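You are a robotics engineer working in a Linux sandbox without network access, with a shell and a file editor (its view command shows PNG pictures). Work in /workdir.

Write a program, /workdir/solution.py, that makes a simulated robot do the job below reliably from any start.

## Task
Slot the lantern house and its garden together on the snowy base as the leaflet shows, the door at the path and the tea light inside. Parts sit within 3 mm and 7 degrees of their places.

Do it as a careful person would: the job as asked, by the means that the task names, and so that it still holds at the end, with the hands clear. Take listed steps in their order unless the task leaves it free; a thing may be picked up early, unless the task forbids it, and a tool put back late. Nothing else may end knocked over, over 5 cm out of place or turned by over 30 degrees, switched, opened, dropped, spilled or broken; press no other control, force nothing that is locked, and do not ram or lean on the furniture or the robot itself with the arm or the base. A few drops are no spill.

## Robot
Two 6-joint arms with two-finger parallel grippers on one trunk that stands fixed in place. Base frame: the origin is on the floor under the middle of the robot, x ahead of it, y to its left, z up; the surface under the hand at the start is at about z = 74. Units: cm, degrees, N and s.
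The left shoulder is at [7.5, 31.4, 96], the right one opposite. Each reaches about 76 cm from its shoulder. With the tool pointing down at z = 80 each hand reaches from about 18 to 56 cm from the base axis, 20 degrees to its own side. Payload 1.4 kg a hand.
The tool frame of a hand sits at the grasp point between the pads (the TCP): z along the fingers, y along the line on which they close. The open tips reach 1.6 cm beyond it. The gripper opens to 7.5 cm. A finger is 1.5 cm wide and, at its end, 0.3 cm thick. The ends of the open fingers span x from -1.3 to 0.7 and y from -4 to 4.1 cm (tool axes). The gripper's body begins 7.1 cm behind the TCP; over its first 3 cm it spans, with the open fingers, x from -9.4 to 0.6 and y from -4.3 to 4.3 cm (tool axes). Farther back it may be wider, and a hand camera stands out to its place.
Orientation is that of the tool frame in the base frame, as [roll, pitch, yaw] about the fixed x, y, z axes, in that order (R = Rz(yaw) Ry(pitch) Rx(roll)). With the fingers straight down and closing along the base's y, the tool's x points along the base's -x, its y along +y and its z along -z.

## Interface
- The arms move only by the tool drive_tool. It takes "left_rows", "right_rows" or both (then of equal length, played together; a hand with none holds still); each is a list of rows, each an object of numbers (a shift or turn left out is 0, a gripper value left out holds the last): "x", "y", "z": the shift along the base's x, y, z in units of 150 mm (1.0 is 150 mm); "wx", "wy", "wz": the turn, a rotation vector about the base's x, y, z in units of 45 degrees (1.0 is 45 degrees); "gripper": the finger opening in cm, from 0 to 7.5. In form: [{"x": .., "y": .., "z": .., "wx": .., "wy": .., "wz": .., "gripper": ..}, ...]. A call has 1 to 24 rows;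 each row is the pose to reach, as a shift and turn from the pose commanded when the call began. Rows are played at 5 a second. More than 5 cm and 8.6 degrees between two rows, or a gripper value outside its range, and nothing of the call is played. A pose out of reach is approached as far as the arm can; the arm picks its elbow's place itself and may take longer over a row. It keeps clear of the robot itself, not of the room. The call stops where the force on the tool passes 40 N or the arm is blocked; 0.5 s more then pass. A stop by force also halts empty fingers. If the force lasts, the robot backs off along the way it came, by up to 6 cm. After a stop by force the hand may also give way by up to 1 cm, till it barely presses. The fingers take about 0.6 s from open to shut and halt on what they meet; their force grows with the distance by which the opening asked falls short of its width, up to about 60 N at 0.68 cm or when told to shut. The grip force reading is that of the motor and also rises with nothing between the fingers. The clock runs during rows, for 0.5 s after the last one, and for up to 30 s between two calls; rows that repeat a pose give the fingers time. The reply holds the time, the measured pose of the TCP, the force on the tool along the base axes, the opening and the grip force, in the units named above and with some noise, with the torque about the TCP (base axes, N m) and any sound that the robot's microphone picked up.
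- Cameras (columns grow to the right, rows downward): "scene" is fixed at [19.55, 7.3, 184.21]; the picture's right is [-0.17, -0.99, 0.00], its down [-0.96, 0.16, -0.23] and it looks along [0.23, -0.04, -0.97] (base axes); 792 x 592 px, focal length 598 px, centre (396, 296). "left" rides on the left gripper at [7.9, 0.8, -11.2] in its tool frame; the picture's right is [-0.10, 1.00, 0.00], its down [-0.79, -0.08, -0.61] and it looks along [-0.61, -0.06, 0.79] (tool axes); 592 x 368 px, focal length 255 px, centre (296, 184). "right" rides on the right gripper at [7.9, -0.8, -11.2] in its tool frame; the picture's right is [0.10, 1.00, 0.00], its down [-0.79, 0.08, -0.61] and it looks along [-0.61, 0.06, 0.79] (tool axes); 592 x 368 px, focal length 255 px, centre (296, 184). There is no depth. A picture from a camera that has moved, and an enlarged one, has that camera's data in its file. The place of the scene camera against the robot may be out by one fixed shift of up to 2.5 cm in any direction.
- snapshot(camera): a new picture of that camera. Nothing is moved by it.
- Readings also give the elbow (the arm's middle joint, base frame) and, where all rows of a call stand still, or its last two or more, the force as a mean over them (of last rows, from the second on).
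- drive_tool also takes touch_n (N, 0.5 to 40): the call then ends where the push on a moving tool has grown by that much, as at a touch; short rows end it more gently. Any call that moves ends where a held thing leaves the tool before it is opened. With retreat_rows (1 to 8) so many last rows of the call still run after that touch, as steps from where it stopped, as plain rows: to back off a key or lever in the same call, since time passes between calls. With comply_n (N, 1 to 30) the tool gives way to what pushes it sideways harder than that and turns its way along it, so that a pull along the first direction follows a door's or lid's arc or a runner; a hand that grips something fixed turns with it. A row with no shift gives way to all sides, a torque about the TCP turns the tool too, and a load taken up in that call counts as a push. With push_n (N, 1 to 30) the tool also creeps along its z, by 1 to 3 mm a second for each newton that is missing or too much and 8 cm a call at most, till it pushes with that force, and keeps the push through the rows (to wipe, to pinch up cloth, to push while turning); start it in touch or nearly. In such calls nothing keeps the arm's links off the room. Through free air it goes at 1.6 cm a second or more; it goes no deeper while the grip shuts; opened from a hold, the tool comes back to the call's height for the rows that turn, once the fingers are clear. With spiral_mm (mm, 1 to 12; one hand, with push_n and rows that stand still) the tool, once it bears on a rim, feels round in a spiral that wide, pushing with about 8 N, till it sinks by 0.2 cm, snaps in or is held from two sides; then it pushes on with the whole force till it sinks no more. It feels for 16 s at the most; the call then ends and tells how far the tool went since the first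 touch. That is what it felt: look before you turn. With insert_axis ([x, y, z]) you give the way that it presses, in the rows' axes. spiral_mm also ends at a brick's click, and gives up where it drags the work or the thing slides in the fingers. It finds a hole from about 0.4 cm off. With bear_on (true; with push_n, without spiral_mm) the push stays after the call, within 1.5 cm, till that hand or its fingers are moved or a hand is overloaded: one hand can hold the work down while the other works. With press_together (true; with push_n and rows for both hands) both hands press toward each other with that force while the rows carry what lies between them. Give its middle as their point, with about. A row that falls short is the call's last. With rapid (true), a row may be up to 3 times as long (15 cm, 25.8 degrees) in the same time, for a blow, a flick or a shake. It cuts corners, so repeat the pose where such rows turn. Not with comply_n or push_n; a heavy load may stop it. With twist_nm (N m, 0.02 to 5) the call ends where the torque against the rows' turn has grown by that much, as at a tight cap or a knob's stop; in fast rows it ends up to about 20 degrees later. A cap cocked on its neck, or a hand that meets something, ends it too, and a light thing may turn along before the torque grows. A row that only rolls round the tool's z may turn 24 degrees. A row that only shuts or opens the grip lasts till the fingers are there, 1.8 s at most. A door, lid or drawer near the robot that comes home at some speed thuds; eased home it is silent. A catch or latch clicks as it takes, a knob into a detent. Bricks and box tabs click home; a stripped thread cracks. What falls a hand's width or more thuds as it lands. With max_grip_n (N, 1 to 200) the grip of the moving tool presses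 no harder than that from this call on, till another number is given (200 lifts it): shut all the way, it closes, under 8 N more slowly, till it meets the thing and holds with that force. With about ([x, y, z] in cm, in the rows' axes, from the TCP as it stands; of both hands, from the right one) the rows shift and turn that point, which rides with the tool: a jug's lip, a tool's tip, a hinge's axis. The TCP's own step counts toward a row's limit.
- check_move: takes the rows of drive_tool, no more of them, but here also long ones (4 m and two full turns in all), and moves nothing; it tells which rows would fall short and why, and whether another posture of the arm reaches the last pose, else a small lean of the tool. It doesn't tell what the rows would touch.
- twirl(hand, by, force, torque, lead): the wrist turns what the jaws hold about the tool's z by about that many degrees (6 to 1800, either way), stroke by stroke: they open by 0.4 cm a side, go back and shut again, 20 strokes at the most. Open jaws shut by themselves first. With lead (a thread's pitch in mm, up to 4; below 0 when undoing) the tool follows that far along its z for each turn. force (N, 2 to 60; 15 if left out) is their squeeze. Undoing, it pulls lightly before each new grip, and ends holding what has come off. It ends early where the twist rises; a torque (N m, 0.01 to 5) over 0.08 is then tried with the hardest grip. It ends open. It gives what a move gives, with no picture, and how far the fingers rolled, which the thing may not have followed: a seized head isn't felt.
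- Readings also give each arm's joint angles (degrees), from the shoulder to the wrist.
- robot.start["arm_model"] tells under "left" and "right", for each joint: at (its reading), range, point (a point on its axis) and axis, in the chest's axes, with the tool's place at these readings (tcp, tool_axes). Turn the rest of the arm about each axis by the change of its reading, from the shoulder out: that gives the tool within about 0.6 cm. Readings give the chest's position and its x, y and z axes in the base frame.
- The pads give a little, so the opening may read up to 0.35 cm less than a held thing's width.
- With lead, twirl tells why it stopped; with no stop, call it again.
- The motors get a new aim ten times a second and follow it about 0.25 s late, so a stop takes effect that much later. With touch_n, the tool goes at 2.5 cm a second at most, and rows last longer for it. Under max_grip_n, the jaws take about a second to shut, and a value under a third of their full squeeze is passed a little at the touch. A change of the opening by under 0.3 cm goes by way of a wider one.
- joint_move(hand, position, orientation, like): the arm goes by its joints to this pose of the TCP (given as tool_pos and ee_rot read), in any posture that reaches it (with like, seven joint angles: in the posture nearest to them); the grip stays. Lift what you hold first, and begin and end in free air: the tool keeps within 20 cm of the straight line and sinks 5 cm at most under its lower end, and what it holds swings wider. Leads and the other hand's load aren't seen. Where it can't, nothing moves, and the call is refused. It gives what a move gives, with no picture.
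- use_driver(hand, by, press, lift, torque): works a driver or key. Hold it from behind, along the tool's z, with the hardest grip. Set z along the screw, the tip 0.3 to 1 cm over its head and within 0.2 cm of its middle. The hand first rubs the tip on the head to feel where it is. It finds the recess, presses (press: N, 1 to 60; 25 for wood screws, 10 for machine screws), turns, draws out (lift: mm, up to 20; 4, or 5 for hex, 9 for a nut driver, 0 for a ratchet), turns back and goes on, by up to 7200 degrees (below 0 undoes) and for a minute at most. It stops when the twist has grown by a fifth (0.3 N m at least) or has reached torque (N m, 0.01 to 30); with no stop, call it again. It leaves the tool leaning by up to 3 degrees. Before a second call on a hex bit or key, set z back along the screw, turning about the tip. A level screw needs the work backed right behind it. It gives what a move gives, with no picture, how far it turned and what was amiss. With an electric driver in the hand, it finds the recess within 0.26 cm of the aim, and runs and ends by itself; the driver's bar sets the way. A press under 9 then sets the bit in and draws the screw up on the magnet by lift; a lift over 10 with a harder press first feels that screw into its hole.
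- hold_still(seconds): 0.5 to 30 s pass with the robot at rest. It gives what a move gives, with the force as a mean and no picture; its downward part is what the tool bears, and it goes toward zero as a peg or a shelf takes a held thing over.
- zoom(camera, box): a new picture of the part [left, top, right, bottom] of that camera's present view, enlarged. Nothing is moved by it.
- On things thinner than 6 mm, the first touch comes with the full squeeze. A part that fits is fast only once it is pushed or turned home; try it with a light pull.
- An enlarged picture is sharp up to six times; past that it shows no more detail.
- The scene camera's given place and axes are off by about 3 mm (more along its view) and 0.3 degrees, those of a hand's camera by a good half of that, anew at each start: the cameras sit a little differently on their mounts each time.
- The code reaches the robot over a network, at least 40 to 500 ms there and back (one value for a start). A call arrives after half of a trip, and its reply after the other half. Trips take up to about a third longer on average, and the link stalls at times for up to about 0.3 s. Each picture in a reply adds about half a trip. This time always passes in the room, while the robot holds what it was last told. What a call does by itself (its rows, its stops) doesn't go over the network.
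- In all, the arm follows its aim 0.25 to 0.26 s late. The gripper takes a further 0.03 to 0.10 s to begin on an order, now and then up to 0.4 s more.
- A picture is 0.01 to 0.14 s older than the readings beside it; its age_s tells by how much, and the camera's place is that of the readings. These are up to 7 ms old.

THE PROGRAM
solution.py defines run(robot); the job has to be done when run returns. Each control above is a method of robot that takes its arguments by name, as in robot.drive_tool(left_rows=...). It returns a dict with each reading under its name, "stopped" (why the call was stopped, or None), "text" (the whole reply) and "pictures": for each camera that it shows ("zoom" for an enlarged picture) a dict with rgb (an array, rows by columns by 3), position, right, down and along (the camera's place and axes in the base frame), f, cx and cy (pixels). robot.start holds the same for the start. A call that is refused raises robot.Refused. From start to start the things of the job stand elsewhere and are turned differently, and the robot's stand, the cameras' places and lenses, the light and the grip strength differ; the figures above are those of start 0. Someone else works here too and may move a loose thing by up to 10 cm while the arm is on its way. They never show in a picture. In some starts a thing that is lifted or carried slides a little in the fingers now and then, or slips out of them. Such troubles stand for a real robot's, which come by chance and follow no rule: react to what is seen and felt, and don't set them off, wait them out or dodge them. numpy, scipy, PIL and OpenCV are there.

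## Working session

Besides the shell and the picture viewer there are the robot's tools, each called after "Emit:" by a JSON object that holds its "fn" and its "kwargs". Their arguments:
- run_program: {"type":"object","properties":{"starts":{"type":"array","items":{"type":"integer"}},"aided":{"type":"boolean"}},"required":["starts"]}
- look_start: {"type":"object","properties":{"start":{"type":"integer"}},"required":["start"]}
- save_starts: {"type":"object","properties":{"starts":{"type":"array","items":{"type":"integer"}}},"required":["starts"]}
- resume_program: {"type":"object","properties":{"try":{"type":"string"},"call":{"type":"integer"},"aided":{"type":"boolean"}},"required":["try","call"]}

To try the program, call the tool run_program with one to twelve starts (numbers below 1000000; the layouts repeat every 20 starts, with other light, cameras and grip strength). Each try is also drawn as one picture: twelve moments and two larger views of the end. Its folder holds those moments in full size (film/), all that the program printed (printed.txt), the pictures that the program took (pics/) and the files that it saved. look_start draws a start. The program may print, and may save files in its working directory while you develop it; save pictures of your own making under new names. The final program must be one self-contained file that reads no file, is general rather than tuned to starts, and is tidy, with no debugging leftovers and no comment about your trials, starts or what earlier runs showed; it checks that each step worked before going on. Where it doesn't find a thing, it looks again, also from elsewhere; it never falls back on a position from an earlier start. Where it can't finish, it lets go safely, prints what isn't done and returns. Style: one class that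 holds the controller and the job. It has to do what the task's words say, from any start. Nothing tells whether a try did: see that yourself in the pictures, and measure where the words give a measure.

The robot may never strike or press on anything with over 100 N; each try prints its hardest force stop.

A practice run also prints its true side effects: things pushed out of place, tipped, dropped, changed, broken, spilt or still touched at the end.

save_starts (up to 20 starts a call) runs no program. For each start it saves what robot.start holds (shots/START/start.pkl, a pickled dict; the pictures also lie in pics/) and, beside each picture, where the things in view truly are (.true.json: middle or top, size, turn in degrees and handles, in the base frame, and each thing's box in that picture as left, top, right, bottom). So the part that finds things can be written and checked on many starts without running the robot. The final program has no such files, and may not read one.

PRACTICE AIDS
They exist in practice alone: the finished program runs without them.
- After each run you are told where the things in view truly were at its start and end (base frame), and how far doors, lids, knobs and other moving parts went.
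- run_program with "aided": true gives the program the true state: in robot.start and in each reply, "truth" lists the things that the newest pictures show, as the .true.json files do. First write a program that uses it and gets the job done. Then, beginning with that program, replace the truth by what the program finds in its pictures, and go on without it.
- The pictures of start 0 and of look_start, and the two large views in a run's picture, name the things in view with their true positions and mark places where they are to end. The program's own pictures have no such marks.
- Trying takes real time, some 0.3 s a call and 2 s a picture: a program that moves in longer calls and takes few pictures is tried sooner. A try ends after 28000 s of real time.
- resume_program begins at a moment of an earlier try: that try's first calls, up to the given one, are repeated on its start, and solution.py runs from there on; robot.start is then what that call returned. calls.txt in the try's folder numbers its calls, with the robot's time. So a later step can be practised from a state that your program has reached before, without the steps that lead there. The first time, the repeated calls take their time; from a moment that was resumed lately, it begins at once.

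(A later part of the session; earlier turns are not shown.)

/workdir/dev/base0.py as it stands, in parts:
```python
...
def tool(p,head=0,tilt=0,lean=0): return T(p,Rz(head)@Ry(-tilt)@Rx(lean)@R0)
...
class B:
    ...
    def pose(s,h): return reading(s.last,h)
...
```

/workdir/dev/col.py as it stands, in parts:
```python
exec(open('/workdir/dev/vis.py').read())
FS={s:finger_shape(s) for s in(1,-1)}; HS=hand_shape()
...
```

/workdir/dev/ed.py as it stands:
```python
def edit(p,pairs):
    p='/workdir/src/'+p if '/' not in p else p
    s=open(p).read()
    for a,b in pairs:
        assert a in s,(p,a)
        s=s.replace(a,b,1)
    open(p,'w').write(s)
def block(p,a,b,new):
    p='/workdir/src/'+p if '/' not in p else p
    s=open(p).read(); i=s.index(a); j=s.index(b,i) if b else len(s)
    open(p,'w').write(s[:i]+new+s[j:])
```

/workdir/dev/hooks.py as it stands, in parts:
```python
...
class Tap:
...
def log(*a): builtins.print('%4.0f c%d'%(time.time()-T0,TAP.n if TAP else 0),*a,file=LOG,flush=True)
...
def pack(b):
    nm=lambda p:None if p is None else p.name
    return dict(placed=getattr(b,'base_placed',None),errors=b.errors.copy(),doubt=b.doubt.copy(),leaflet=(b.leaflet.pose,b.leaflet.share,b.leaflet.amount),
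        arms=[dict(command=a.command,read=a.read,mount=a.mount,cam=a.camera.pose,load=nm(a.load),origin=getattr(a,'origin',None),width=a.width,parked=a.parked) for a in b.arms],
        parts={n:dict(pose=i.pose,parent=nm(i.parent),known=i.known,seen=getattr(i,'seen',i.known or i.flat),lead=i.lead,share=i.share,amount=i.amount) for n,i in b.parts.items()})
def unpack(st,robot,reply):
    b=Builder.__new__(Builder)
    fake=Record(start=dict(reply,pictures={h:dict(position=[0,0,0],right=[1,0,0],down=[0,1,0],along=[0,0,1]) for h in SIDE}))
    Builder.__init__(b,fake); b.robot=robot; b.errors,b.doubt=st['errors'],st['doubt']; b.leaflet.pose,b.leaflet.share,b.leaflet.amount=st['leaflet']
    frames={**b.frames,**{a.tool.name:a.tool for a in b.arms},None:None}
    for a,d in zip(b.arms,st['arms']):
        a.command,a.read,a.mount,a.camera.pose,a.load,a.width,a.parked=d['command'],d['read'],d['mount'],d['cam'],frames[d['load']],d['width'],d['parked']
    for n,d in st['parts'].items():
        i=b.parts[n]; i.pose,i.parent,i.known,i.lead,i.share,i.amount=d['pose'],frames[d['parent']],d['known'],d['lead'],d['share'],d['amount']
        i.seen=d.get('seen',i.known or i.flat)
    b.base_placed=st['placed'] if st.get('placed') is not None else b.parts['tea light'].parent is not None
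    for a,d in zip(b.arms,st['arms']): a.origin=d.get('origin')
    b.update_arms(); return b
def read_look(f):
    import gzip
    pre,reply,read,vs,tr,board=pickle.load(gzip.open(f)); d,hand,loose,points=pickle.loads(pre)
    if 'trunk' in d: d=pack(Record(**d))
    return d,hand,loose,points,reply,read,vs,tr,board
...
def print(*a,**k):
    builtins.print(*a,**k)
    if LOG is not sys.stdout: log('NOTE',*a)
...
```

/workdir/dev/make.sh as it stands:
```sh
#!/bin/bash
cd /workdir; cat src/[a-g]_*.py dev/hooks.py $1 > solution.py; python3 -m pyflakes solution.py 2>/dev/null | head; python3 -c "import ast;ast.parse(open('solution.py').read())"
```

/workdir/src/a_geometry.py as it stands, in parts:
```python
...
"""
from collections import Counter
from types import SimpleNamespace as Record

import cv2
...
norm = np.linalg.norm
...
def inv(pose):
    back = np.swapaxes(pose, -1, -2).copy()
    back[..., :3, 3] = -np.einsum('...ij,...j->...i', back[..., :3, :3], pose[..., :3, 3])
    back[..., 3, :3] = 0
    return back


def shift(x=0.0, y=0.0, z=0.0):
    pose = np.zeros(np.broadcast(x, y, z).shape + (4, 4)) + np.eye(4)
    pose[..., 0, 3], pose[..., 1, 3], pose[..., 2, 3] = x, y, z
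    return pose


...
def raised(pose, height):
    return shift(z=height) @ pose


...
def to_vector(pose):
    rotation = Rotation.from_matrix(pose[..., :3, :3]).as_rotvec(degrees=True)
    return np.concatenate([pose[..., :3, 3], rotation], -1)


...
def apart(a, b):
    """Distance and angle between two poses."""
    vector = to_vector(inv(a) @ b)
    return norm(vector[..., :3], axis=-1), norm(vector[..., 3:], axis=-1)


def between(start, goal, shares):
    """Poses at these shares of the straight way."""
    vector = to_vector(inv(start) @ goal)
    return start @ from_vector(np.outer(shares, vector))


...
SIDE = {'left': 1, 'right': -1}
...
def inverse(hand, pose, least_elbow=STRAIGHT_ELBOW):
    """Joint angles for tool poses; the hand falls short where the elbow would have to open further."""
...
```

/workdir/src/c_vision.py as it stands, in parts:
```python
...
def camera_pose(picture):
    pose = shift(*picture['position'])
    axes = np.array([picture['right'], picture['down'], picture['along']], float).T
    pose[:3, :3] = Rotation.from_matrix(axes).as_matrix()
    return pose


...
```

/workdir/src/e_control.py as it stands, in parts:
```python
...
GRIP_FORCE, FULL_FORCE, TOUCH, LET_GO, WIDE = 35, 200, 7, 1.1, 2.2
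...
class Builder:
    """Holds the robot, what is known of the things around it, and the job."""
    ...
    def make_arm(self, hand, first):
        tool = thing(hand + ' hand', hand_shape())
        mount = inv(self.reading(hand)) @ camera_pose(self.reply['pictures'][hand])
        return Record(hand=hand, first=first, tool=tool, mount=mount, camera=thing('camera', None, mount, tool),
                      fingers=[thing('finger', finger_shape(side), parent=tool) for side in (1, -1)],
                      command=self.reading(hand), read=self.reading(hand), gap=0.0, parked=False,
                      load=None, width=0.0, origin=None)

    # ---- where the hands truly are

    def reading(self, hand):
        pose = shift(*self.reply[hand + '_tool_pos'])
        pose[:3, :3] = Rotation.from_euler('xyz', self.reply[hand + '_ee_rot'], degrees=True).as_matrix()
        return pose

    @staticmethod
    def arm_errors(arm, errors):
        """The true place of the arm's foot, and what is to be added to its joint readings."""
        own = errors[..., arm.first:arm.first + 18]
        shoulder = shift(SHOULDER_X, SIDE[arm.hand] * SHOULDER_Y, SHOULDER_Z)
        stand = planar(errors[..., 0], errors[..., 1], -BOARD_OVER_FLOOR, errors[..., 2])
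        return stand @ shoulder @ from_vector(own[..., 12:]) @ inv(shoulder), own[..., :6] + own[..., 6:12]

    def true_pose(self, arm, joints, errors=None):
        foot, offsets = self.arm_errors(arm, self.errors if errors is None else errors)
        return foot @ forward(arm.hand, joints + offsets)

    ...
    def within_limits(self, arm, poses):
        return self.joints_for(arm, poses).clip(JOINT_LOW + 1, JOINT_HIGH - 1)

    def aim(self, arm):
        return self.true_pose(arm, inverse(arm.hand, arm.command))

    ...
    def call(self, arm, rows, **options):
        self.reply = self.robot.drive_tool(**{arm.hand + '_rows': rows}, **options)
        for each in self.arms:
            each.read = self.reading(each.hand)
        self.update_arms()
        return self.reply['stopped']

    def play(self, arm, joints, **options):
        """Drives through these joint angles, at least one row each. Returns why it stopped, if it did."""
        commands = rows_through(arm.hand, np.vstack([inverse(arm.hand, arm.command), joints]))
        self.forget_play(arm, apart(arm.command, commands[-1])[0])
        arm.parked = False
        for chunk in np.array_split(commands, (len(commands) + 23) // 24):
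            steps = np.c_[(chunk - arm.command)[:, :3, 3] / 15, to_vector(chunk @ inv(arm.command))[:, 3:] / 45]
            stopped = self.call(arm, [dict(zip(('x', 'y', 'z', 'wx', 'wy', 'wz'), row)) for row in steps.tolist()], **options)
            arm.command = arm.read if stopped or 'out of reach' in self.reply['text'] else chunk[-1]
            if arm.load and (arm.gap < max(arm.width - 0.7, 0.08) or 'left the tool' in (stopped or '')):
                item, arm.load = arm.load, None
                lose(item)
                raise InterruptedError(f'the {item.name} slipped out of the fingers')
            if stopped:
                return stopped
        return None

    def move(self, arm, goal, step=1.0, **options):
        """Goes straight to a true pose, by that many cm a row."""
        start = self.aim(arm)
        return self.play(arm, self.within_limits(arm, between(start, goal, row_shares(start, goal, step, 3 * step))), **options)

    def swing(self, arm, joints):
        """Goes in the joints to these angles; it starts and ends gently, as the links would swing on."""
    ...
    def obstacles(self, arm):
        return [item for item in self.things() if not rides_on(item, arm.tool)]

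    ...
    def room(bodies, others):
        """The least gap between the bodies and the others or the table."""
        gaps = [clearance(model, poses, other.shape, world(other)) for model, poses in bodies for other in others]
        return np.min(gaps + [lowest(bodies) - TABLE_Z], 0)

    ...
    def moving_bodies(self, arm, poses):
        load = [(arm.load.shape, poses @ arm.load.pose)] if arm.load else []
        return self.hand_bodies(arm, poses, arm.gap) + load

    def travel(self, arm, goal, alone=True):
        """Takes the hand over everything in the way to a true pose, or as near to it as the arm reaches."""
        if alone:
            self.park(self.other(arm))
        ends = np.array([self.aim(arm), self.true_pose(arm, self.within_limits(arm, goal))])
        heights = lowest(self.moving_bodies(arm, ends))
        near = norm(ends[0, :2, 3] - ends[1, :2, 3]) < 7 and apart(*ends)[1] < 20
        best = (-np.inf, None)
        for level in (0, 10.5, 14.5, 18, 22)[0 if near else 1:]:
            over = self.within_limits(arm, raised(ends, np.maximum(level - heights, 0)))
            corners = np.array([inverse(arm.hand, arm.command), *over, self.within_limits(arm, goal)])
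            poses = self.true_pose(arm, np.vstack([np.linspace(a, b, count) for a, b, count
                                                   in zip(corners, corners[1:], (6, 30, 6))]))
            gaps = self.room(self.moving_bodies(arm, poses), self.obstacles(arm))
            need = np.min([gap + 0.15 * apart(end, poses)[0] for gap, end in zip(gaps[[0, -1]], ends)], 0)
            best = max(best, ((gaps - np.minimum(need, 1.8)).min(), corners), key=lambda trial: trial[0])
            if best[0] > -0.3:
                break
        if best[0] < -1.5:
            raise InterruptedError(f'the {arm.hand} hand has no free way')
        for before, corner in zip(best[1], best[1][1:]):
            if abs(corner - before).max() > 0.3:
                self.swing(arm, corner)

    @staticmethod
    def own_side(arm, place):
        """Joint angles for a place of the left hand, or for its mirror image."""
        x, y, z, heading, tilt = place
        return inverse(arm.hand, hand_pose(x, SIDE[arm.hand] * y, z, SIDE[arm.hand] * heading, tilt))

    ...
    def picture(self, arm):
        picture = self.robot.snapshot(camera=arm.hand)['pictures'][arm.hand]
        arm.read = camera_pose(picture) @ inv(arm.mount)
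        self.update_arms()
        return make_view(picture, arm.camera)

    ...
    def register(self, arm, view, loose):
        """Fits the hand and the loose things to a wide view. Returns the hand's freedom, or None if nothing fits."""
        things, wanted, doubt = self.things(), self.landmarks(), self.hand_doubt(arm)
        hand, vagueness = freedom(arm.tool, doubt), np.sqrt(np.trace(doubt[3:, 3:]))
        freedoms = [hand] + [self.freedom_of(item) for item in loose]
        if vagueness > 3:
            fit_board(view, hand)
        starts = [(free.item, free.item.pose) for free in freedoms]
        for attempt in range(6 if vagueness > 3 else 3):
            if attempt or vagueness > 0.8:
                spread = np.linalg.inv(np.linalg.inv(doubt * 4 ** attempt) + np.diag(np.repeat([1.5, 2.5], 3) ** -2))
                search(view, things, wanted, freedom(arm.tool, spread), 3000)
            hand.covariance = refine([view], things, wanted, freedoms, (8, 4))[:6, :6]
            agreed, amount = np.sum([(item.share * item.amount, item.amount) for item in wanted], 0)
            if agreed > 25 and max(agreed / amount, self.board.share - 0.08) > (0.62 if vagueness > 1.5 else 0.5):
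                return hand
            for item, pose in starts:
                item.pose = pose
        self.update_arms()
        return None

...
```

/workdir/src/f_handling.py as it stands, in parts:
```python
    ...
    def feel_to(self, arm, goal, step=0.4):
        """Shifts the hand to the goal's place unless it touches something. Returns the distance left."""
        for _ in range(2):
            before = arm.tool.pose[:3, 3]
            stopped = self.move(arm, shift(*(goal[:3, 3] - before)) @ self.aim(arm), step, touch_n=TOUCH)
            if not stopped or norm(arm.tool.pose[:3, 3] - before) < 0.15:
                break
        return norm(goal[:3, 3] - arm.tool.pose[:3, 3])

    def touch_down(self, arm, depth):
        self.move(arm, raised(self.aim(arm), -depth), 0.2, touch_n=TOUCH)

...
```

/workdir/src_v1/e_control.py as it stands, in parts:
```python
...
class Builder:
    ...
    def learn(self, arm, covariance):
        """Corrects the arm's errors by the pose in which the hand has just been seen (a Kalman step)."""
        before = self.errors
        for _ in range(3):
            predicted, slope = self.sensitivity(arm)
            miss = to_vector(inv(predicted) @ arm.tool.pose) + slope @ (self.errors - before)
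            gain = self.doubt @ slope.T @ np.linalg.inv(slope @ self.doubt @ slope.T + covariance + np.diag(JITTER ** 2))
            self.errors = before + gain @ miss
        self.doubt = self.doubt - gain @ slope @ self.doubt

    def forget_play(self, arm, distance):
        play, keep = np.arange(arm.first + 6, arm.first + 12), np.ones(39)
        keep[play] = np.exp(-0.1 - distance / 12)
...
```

```bash
cd /workdir; cat > dev/run_x.py <<'E'
def run(robot):
    global TAP
    TAP=Tap(robot); b=Builder(TAP); arm=b.arms[0]
    r=robot.snapshot(camera='left'); log(list(r), r['text']); log({k:v for k,v in r['pictures']['left'].items() if k!='rgb'})
    for pl in [(30,30,100,0,0),(30,30,100,-80,0),(30,30,100,80,0),(40,20,95,0,30),(40,20,95,-60,30)]:
        b.swing(arm,b.own_side(arm,pl))
        for k in range(2):
            rd=b.reading('left'); r=robot.snapshot(camera='left'); c=camera_pose(r['pictures']['left'])@inv(arm.mount)
            log(pl,'tool',to_vector(inv(rd)@c),'base',(c-rd)[:3,3],r.get('left_tool_pos'),b.reply['left_tool_pos'])
            b.reply=robot.hold_still(seconds=0.5)
E
bash dev/make.sh dev/run_x.py
```

```text
(no output)
```

Emit:
{"fn": "run_program", "kwargs": {"starts": [57], "aided": true}}

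```text
start 57: the program ran to its end; ended at 36 s after 27 calls; force stops 0; side effects: none; picture: runs/022_start57/film.png
truly, at the start (base frame, cm): snowy base middle [52.1, 9.0, 76.2], turned 93.0 degrees; battery tea light middle [64.0, 22.3, 76.6], turned 35.0 degrees; door wall middle [40.3, 33.4, 78.2], turned -88.0 degrees; window wall middle [45.8, 33.6, 78.2], turned -88.0 degrees; gable wall middle [44.9, -4.4, 79.5], turned 2.0 degrees; gable wall middle [45.1, -9.6, 79.5], turned 2.0 degrees; folded roof middle [63.0, -17.6, 77.9], turned -147.0 degrees; chimney middle [70.7, 7.1, 76.0], turned 136.0 degrees; tabbed tree half middle [51.2, 38.4, 78.8], turned -88.0 degrees; pointed tree half middle [43.3, -15.2, 79.0], turned 2.0 degrees; tabbed tree half middle [51.5, 29.9, 78.8], turned -88.0 degrees; pointed tree half middle [51.8, -14.9, 79.0], turned 2.0 degrees; picket fence middle [57.2, 38.1, 76.8], turned -88.0 degrees; snowman middle [57.5, 29.6, 78.1], turned -88.0 degrees
truly, at the end (base frame, cm): snowy base middle [52.1, 9.0, 76.2], turned 93.0 degrees; battery tea light middle [64.0, 22.3, 76.6], turned 35.0 degrees; gable wall middle [44.9, -4.4, 79.5], turned 2.0 degrees; gable wall middle [45.1, -9.6, 79.5], turned 2.0 degrees; folded roof middle [63.0, -17.6, 77.9], turned -147.0 degrees; chimney middle [70.7, 7.1, 76.0], turned 136.0 degrees; tabbed tree half middle [51.2, 38.4, 78.8], turned -88.0 degrees; pointed tree half middle [43.3, -15.2, 79.0], turned 2.0 degrees; pointed tree half middle [51.8, -14.9, 79.0], turned 2.0 degrees; picket fence middle [57.2, 38.1, 76.8], turned -88.0 degrees; teal project board middle [53.2, 12.4, 74.9], turned -88.0 degrees
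```

```bash
cd /workdir; cat runs/022_start57/log.txt | cut -c1-420
```

```text
   3 c0 ['stopped', 'text', 'taken', 'truth', 'pictures'] taken
   3 c0 {'position': array([ 15.07,  50.57, 108.43]), 'right': array([0.09, 1.  , 0.01]), 'down': array([ 0.79, -0.08,  0.61]), 'along': array([ 0.61, -0.05, -0.79]), 'f': 254.6, 'cx': 296.0, 'cy': 184.0, 'age_s': 0.037}
   7 c1 (30, 30, 100, 0, 0) tool [ 0.01  0.02 -0.01 -0.01 -0.01  0.01] base [-0.01  0.02  0.01] None [30.12, 29.88, 99.99]
  10 c1 (30, 30, 100, 0, 0) tool [ 0.01  0.02 -0.01 -0.02  0.08  0.01] base [-0.01  0.02  0.01] None [30.12, 29.88, 99.99]
  15 c2 (30, 30, 100, -80, 0) tool [-0.05  0.01  0.03 -0.    0.2   0.01] base [ 0.02 -0.04 -0.03] None [30.05, 29.99, 100.02]
  17 c2 (30, 30, 100, -80, 0) tool [-0.03  0.03  0.01 -0.01  0.21 -0.06] base [ 0.03 -0.03 -0.01] None [30.06, 29.98, 100.01]
  26 c4 (30, 30, 100, 80, 0) tool [ 0.04  0.07 -0.01  0.15 -0.06  0.02] base [-0.08 -0.03  0.01] None [29.99, 29.88, 99.92]
  28 c4 (30, 30, 100, 80, 0) tool [ 0.04  0.07 -0.01  0.15 -0.05 -0.08] base [-0.08 -0.03  0.01] None [29.98, 29.88, 99.92]
  35 c5 (40, 20, 95, 0, 30) tool [ 0.07 -0.03 -0.03 -0.06 -0.    0.03] base [-0.08 -0.03 -0.01] None [39.93, 19.94, 95.01]
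  37 c5 (40, 20, 95, 0, 30) tool [ 0.08  0.05 -0.03 -0.03  0.08  0.04] base [-0.09  0.05 -0.01] None [39.94, 19.86, 95.03]
  42 c6 (40, 20, 95, -60, 30) tool [ 0.05  0.01  0.01 -0.05  0.17  0.06] base [-0.02  0.04 -0.04] None [39.98, 20.03, 94.97]
  45 c6 (40, 20, 95, -60, 30) tool [0.06 0.01 0.01 0.01 0.16 0.05] base [-0.02  0.04 -0.03] None [40.0, 20.06, 94.99]
```

```bash
cd /workdir; export OMP_NUM_THREADS=1; cat > /tmp/a.py <<'E'
import sys,re; sys.path.insert(0,'/workdir')
from dev.off import *
import glob
seen=set()
for d in ('017_start57','017_start46','012_start32','012_start23'):
  out=[]
  for f in sorted(glob.glob('/workdir/runs/%s/l[0-9]*.pk'%d),key=lambda f:int(f.split('/l')[-1][:-3])):
    x=read_look(f); t=x[4].get('stopped')
    if t and t[20:60] not in seen: seen.add(t[20:60]); print(t)
    if d[:3]=='017':
      cmd=[a for a,h in zip(x[0]['arms'],SIDE) if h==x[1]][0]['command']
      if x[1]=='left': out.append((int(f.split('/l')[-1][:-3]),to_vector(x[5]@inv(cmd))[3:],(x[5]-cmd)[:3,3]))
  for o in out[::12]: print(d,o[0],o[2],o[1])
E
python3 /tmp/a.py 2>&1 | tail -50; cat runs/01[27]_*/log.txt | grep '!' | sed 's/.*! //; s/row [0-9]*/row N/' | cut -c1-150 | sort | uniq -c | sort -rn | head -20
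```

```text
017_start57 13 [-0.05  0.02  0.1 ] [-0.06 -0.21 -0.33]
017_start57 88 [-0.17  0.08  0.05] [0.33 0.02 0.18]
017_start57 147 [ 0.07 -0.03 -0.3 ] [0.25 0.09 0.  ]
017_start57 206 [ 0.1   0.15 -0.26] [ 0.06  0.29 -0.2 ]
017_start57 259 [-0.05 -0.15  0.14] [-0.3   0.13 -0.11]
017_start57 345 [ 0.01 -0.11 -0.09] [0.06 0.05 0.14]
017_start57 480 [-0.26  0.43 -0.17] [ 0.75 -0.22  0.45]
017_start57 538 [-0.19  0.15 -0.06] [ 0.65 -0.01 -0.  ]
017_start57 598 [-0.13 -0.07 -0.06] [ 0.23 -0.16  0.24]
017_start57 698 [-0.21 -0.02 -0.16] [-0.15 -0.31 -0.1 ]
017_start57 755 [-0.28 -0.04  0.02] [-0.69  0.08 -0.02]
017_start57 811 [-0.03 -0.15 -0.13] [ 0.44 -0.03  0.  ]
017_start57 861 [ 0.07  0.05 -0.11] [-0.27  0.09  0.07]
stopped in row 3 (left hand): the force on the tool changed by as much as was asked; the commanded pose now lies on the row's line, as far along as the tool got
017_start46 13 [0.01 0.03 0.01] [-0.42 -0.18 -0.42]
017_start46 115 [-0.13 -0.15  0.21] [-0.17  0.09  0.12]
017_start46 169 [-0.06  0.05  0.05] [-0.04 -0.09  0.14]
017_start46 228 [-0.14 -0.07 -0.03] [ 0.03 -0.25 -0.06]
017_start46 371 [-0.17  0.   -0.06] [-0.05  0.06  0.21]
017_start46 471 [ 0.11 -0.01 -0.09] [0.04 0.17 0.1 ]
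017_start46 526 [ 0.27 -0.23 -0.03] [-0.34 -0.54  0.31]
    129 stopped in row N (left hand): the force on the tool changed by as much as was asked; the commanded pose now lies on the row's line, as far along as th
     36 stopped in row N (right hand): the force on the tool changed by as much as was asked; the commanded pose now lies on the row's line, as far along as t
     16 stopped in row N (left hand): the held thing left the tool
      4 heard: thud
      2 stops so far: 1
      2 left hand out of reach, approached as far as the arm can: row N (row 1: the arm can't take that pose from this posture; short by 0.0 cm and 4.0 degree
      1 stops so far: 2 | stopped in row N (left hand): the arm was blocked
      1 stops so far: 1 | stopped in row N (left hand): the arm was blocked
      1 stopped in row N (right hand): the held thing left the tool
      1 stopped in row N (right hand): the force on the tool changed by as much as was asked; the commanded pose now lies on the row's line, as far along as 
      1 stopped in row N (left hand): the force on the tool changed by as much as was asked; the commanded pose now lies on the row's line, as far along as t
      1 left hand out of reach, approached as far as the arm can: row N (row 22: joint 4 at its end (1 is at the shoulder); short by 1.0 cm and 2.0 degrees)
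      1 heard: thud | stopped in row N (right hand): the held thing left the tool
```

```bash
cd /workdir; cat > /tmp/e.py <<'E'
import sys; sys.path.insert(0,'/workdir/dev')
from ed import *
edit('e_control.py',[
("command=self.reading(hand), read=self.reading(hand), gap=0.0, parked=False,","command=self.reading(hand), read=self.reading(hand), skew=np.eye(4), gap=0.0, parked=False,"),
("            each.read = self.reading(each.hand)\n","            each.read = self.reading(each.hand) @ each.skew\n"),
("""            arm.command = arm.read if stopped or 'out of reach' in self.reply['text'] else chunk[-1]
""","""            arm.command = self.command_after(arm, chunk[-1], stopped or '')
"""),
('''    def play(self, arm, joints, **options):
''','''    def command_after(self, arm, goal, stopped):
        """The pose from which the next call's rows will count."""
        reached = self.reading(arm.hand)
        if "row's line" in stopped:
            line = between(arm.command, goal, np.linspace(0, 1, 400))
            return line[apart(line, reached)[0].argmin()]
        return reached if stopped or 'out of reach' in self.reply['text'] else goal

    def play(self, arm, joints, **options):
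'''),
("""        arm.read = camera_pose(picture) @ inv(arm.mount)
""","""        arm.read = camera_pose(picture) @ inv(arm.mount)
        arm.skew = inv(self.reading(arm.hand)) @ arm.read
"""),
("""            agreed, amount = np.sum([(item.share * item.amount, item.amount) for item in wanted], 0)
            if agreed > 25 and max(agreed / amount, self.board.share - 0.08) > (0.62 if vagueness > 1.5 else 0.5):
                return hand
""","""            agreed, amount = np.sum([(item.share * item.amount, item.amount) for item in wanted if item is not arm.load], 0)
            if agreed > 25 and max(agreed / amount, self.board.share - 0.08) > (0.62 if vagueness > 1.5 else 0.5):
                return hand
            if amount < 40 and vagueness < 1:
                return hand
"""),
('''        """Fits the hand and the loose things to a wide view. Returns the hand's freedom, or None if nothing fits."""''',
'''        """Fits the hand and the loose things to a wide view. Returns the hand's freedom, or None if nothing fits.
        Where there is nothing to see, an arm that is well known goes by its readings."""'''),
])
block('e_control.py',"        best = (-np.inf, None)\n","    @staticmethod\n    def own_side",'''        best = (-np.inf, None)
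        for ahead, level in product((0, 9), (0, 10.5, 14.5, 18, 22)[0 if near else 1:]):
            over = self.within_limits(arm, raised(ends, np.maximum(level - heights, 0)))
            bypass = self.within_limits(arm, shift(ahead) @ self.true_pose(arm, over.mean(0)))
            corners = np.array([inverse(arm.hand, arm.command), over[0], bypass if ahead else over[0], over[1],
                                self.within_limits(arm, goal)])
            poses = self.true_pose(arm, np.vstack([np.linspace(a, b, count) for a, b, count
                                                   in zip(corners, corners[1:], (8, 20 if ahead else 1, 30, 8))]))
            gaps = self.room(self.moving_bodies(arm, poses), self.obstacles(arm))
            need = np.min([gap + 0.15 * apart(end, poses)[0] for gap, end in zip(gaps[[0, -1]], ends)], 0)
            best = max(best, ((gaps - np.minimum(need, 1.8)).min(), corners), key=lambda trial: trial[0])
            if best[0] > -0.3:
                break
        if best[0] < -1.5:
            raise InterruptedError(f'the {arm.hand} hand has no free way')
        for before, corner in zip(best[1], best[1][1:]):
            if abs(corner - before).max() > 0.3:
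                self.swing(arm, corner)

''')
edit('a_geometry.py',[("from collections import Counter\n","from collections import Counter\nfrom itertools import product\n")])
block('f_handling.py',"        for _ in range(2):\n            before = arm.tool.pose[:3, 3]","    def touch_down",'''        for _ in range(3):
            before = arm.tool.pose[:3, 3]
            stopped = self.move(arm, shift(*(goal[:3, 3] - before)) @ self.aim(arm), step, touch_n=TOUCH)
            left, moved = norm(arm.tool.pose[:3, 3] - [goal[:3, 3], before], axis=1)
            if left < 0.15 or stopped and moved < 0.15:
                break
        return left

''')
edit('/workdir/dev/hooks.py',[("arms=[dict(command=a.command,","arms=[dict(skew=a.skew,command=a.command,"),("    for a,d in zip(b.arms,st['arms']): a.origin=d.get('origin')","    for a,d in zip(b.arms,st['arms']): a.origin=d.get('origin'); a.skew=d.get('skew',np.eye(4))")])
E
python3 /tmp/e.py; bash dev/make.sh; python3 dev/v.py runs/017_start57/l340.pk | tail -2
```

```text
Traceback (most recent call last):
  File "/workdir/dev/v.py", line 8, in <module>
    S._look(b,arm,loose,points); print(f,[(i.name,round(i.share,2),to_vector(i.pose)) for i in loose],time.time()-t)
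    ~~~~~~~^^^^^^^^^^^^^^^^^^^^
  File "/workdir/solution.py", line 1310, in look
    views, view.enlarged = [view, self.close_up(arm, view, points)], np.array(zoom_box(view, points))
                                  ~~~~~~~~~~~~~^^^^^^^^^^^^^^^^^^^
  File "/workdir/dev/v.py", line 6, in <lambda>
    it=iter(views); b.picture=lambda a:next(it); b.close_up=lambda *a:next(it)
                                                                      ~~~~^^^^
StopIteration
```

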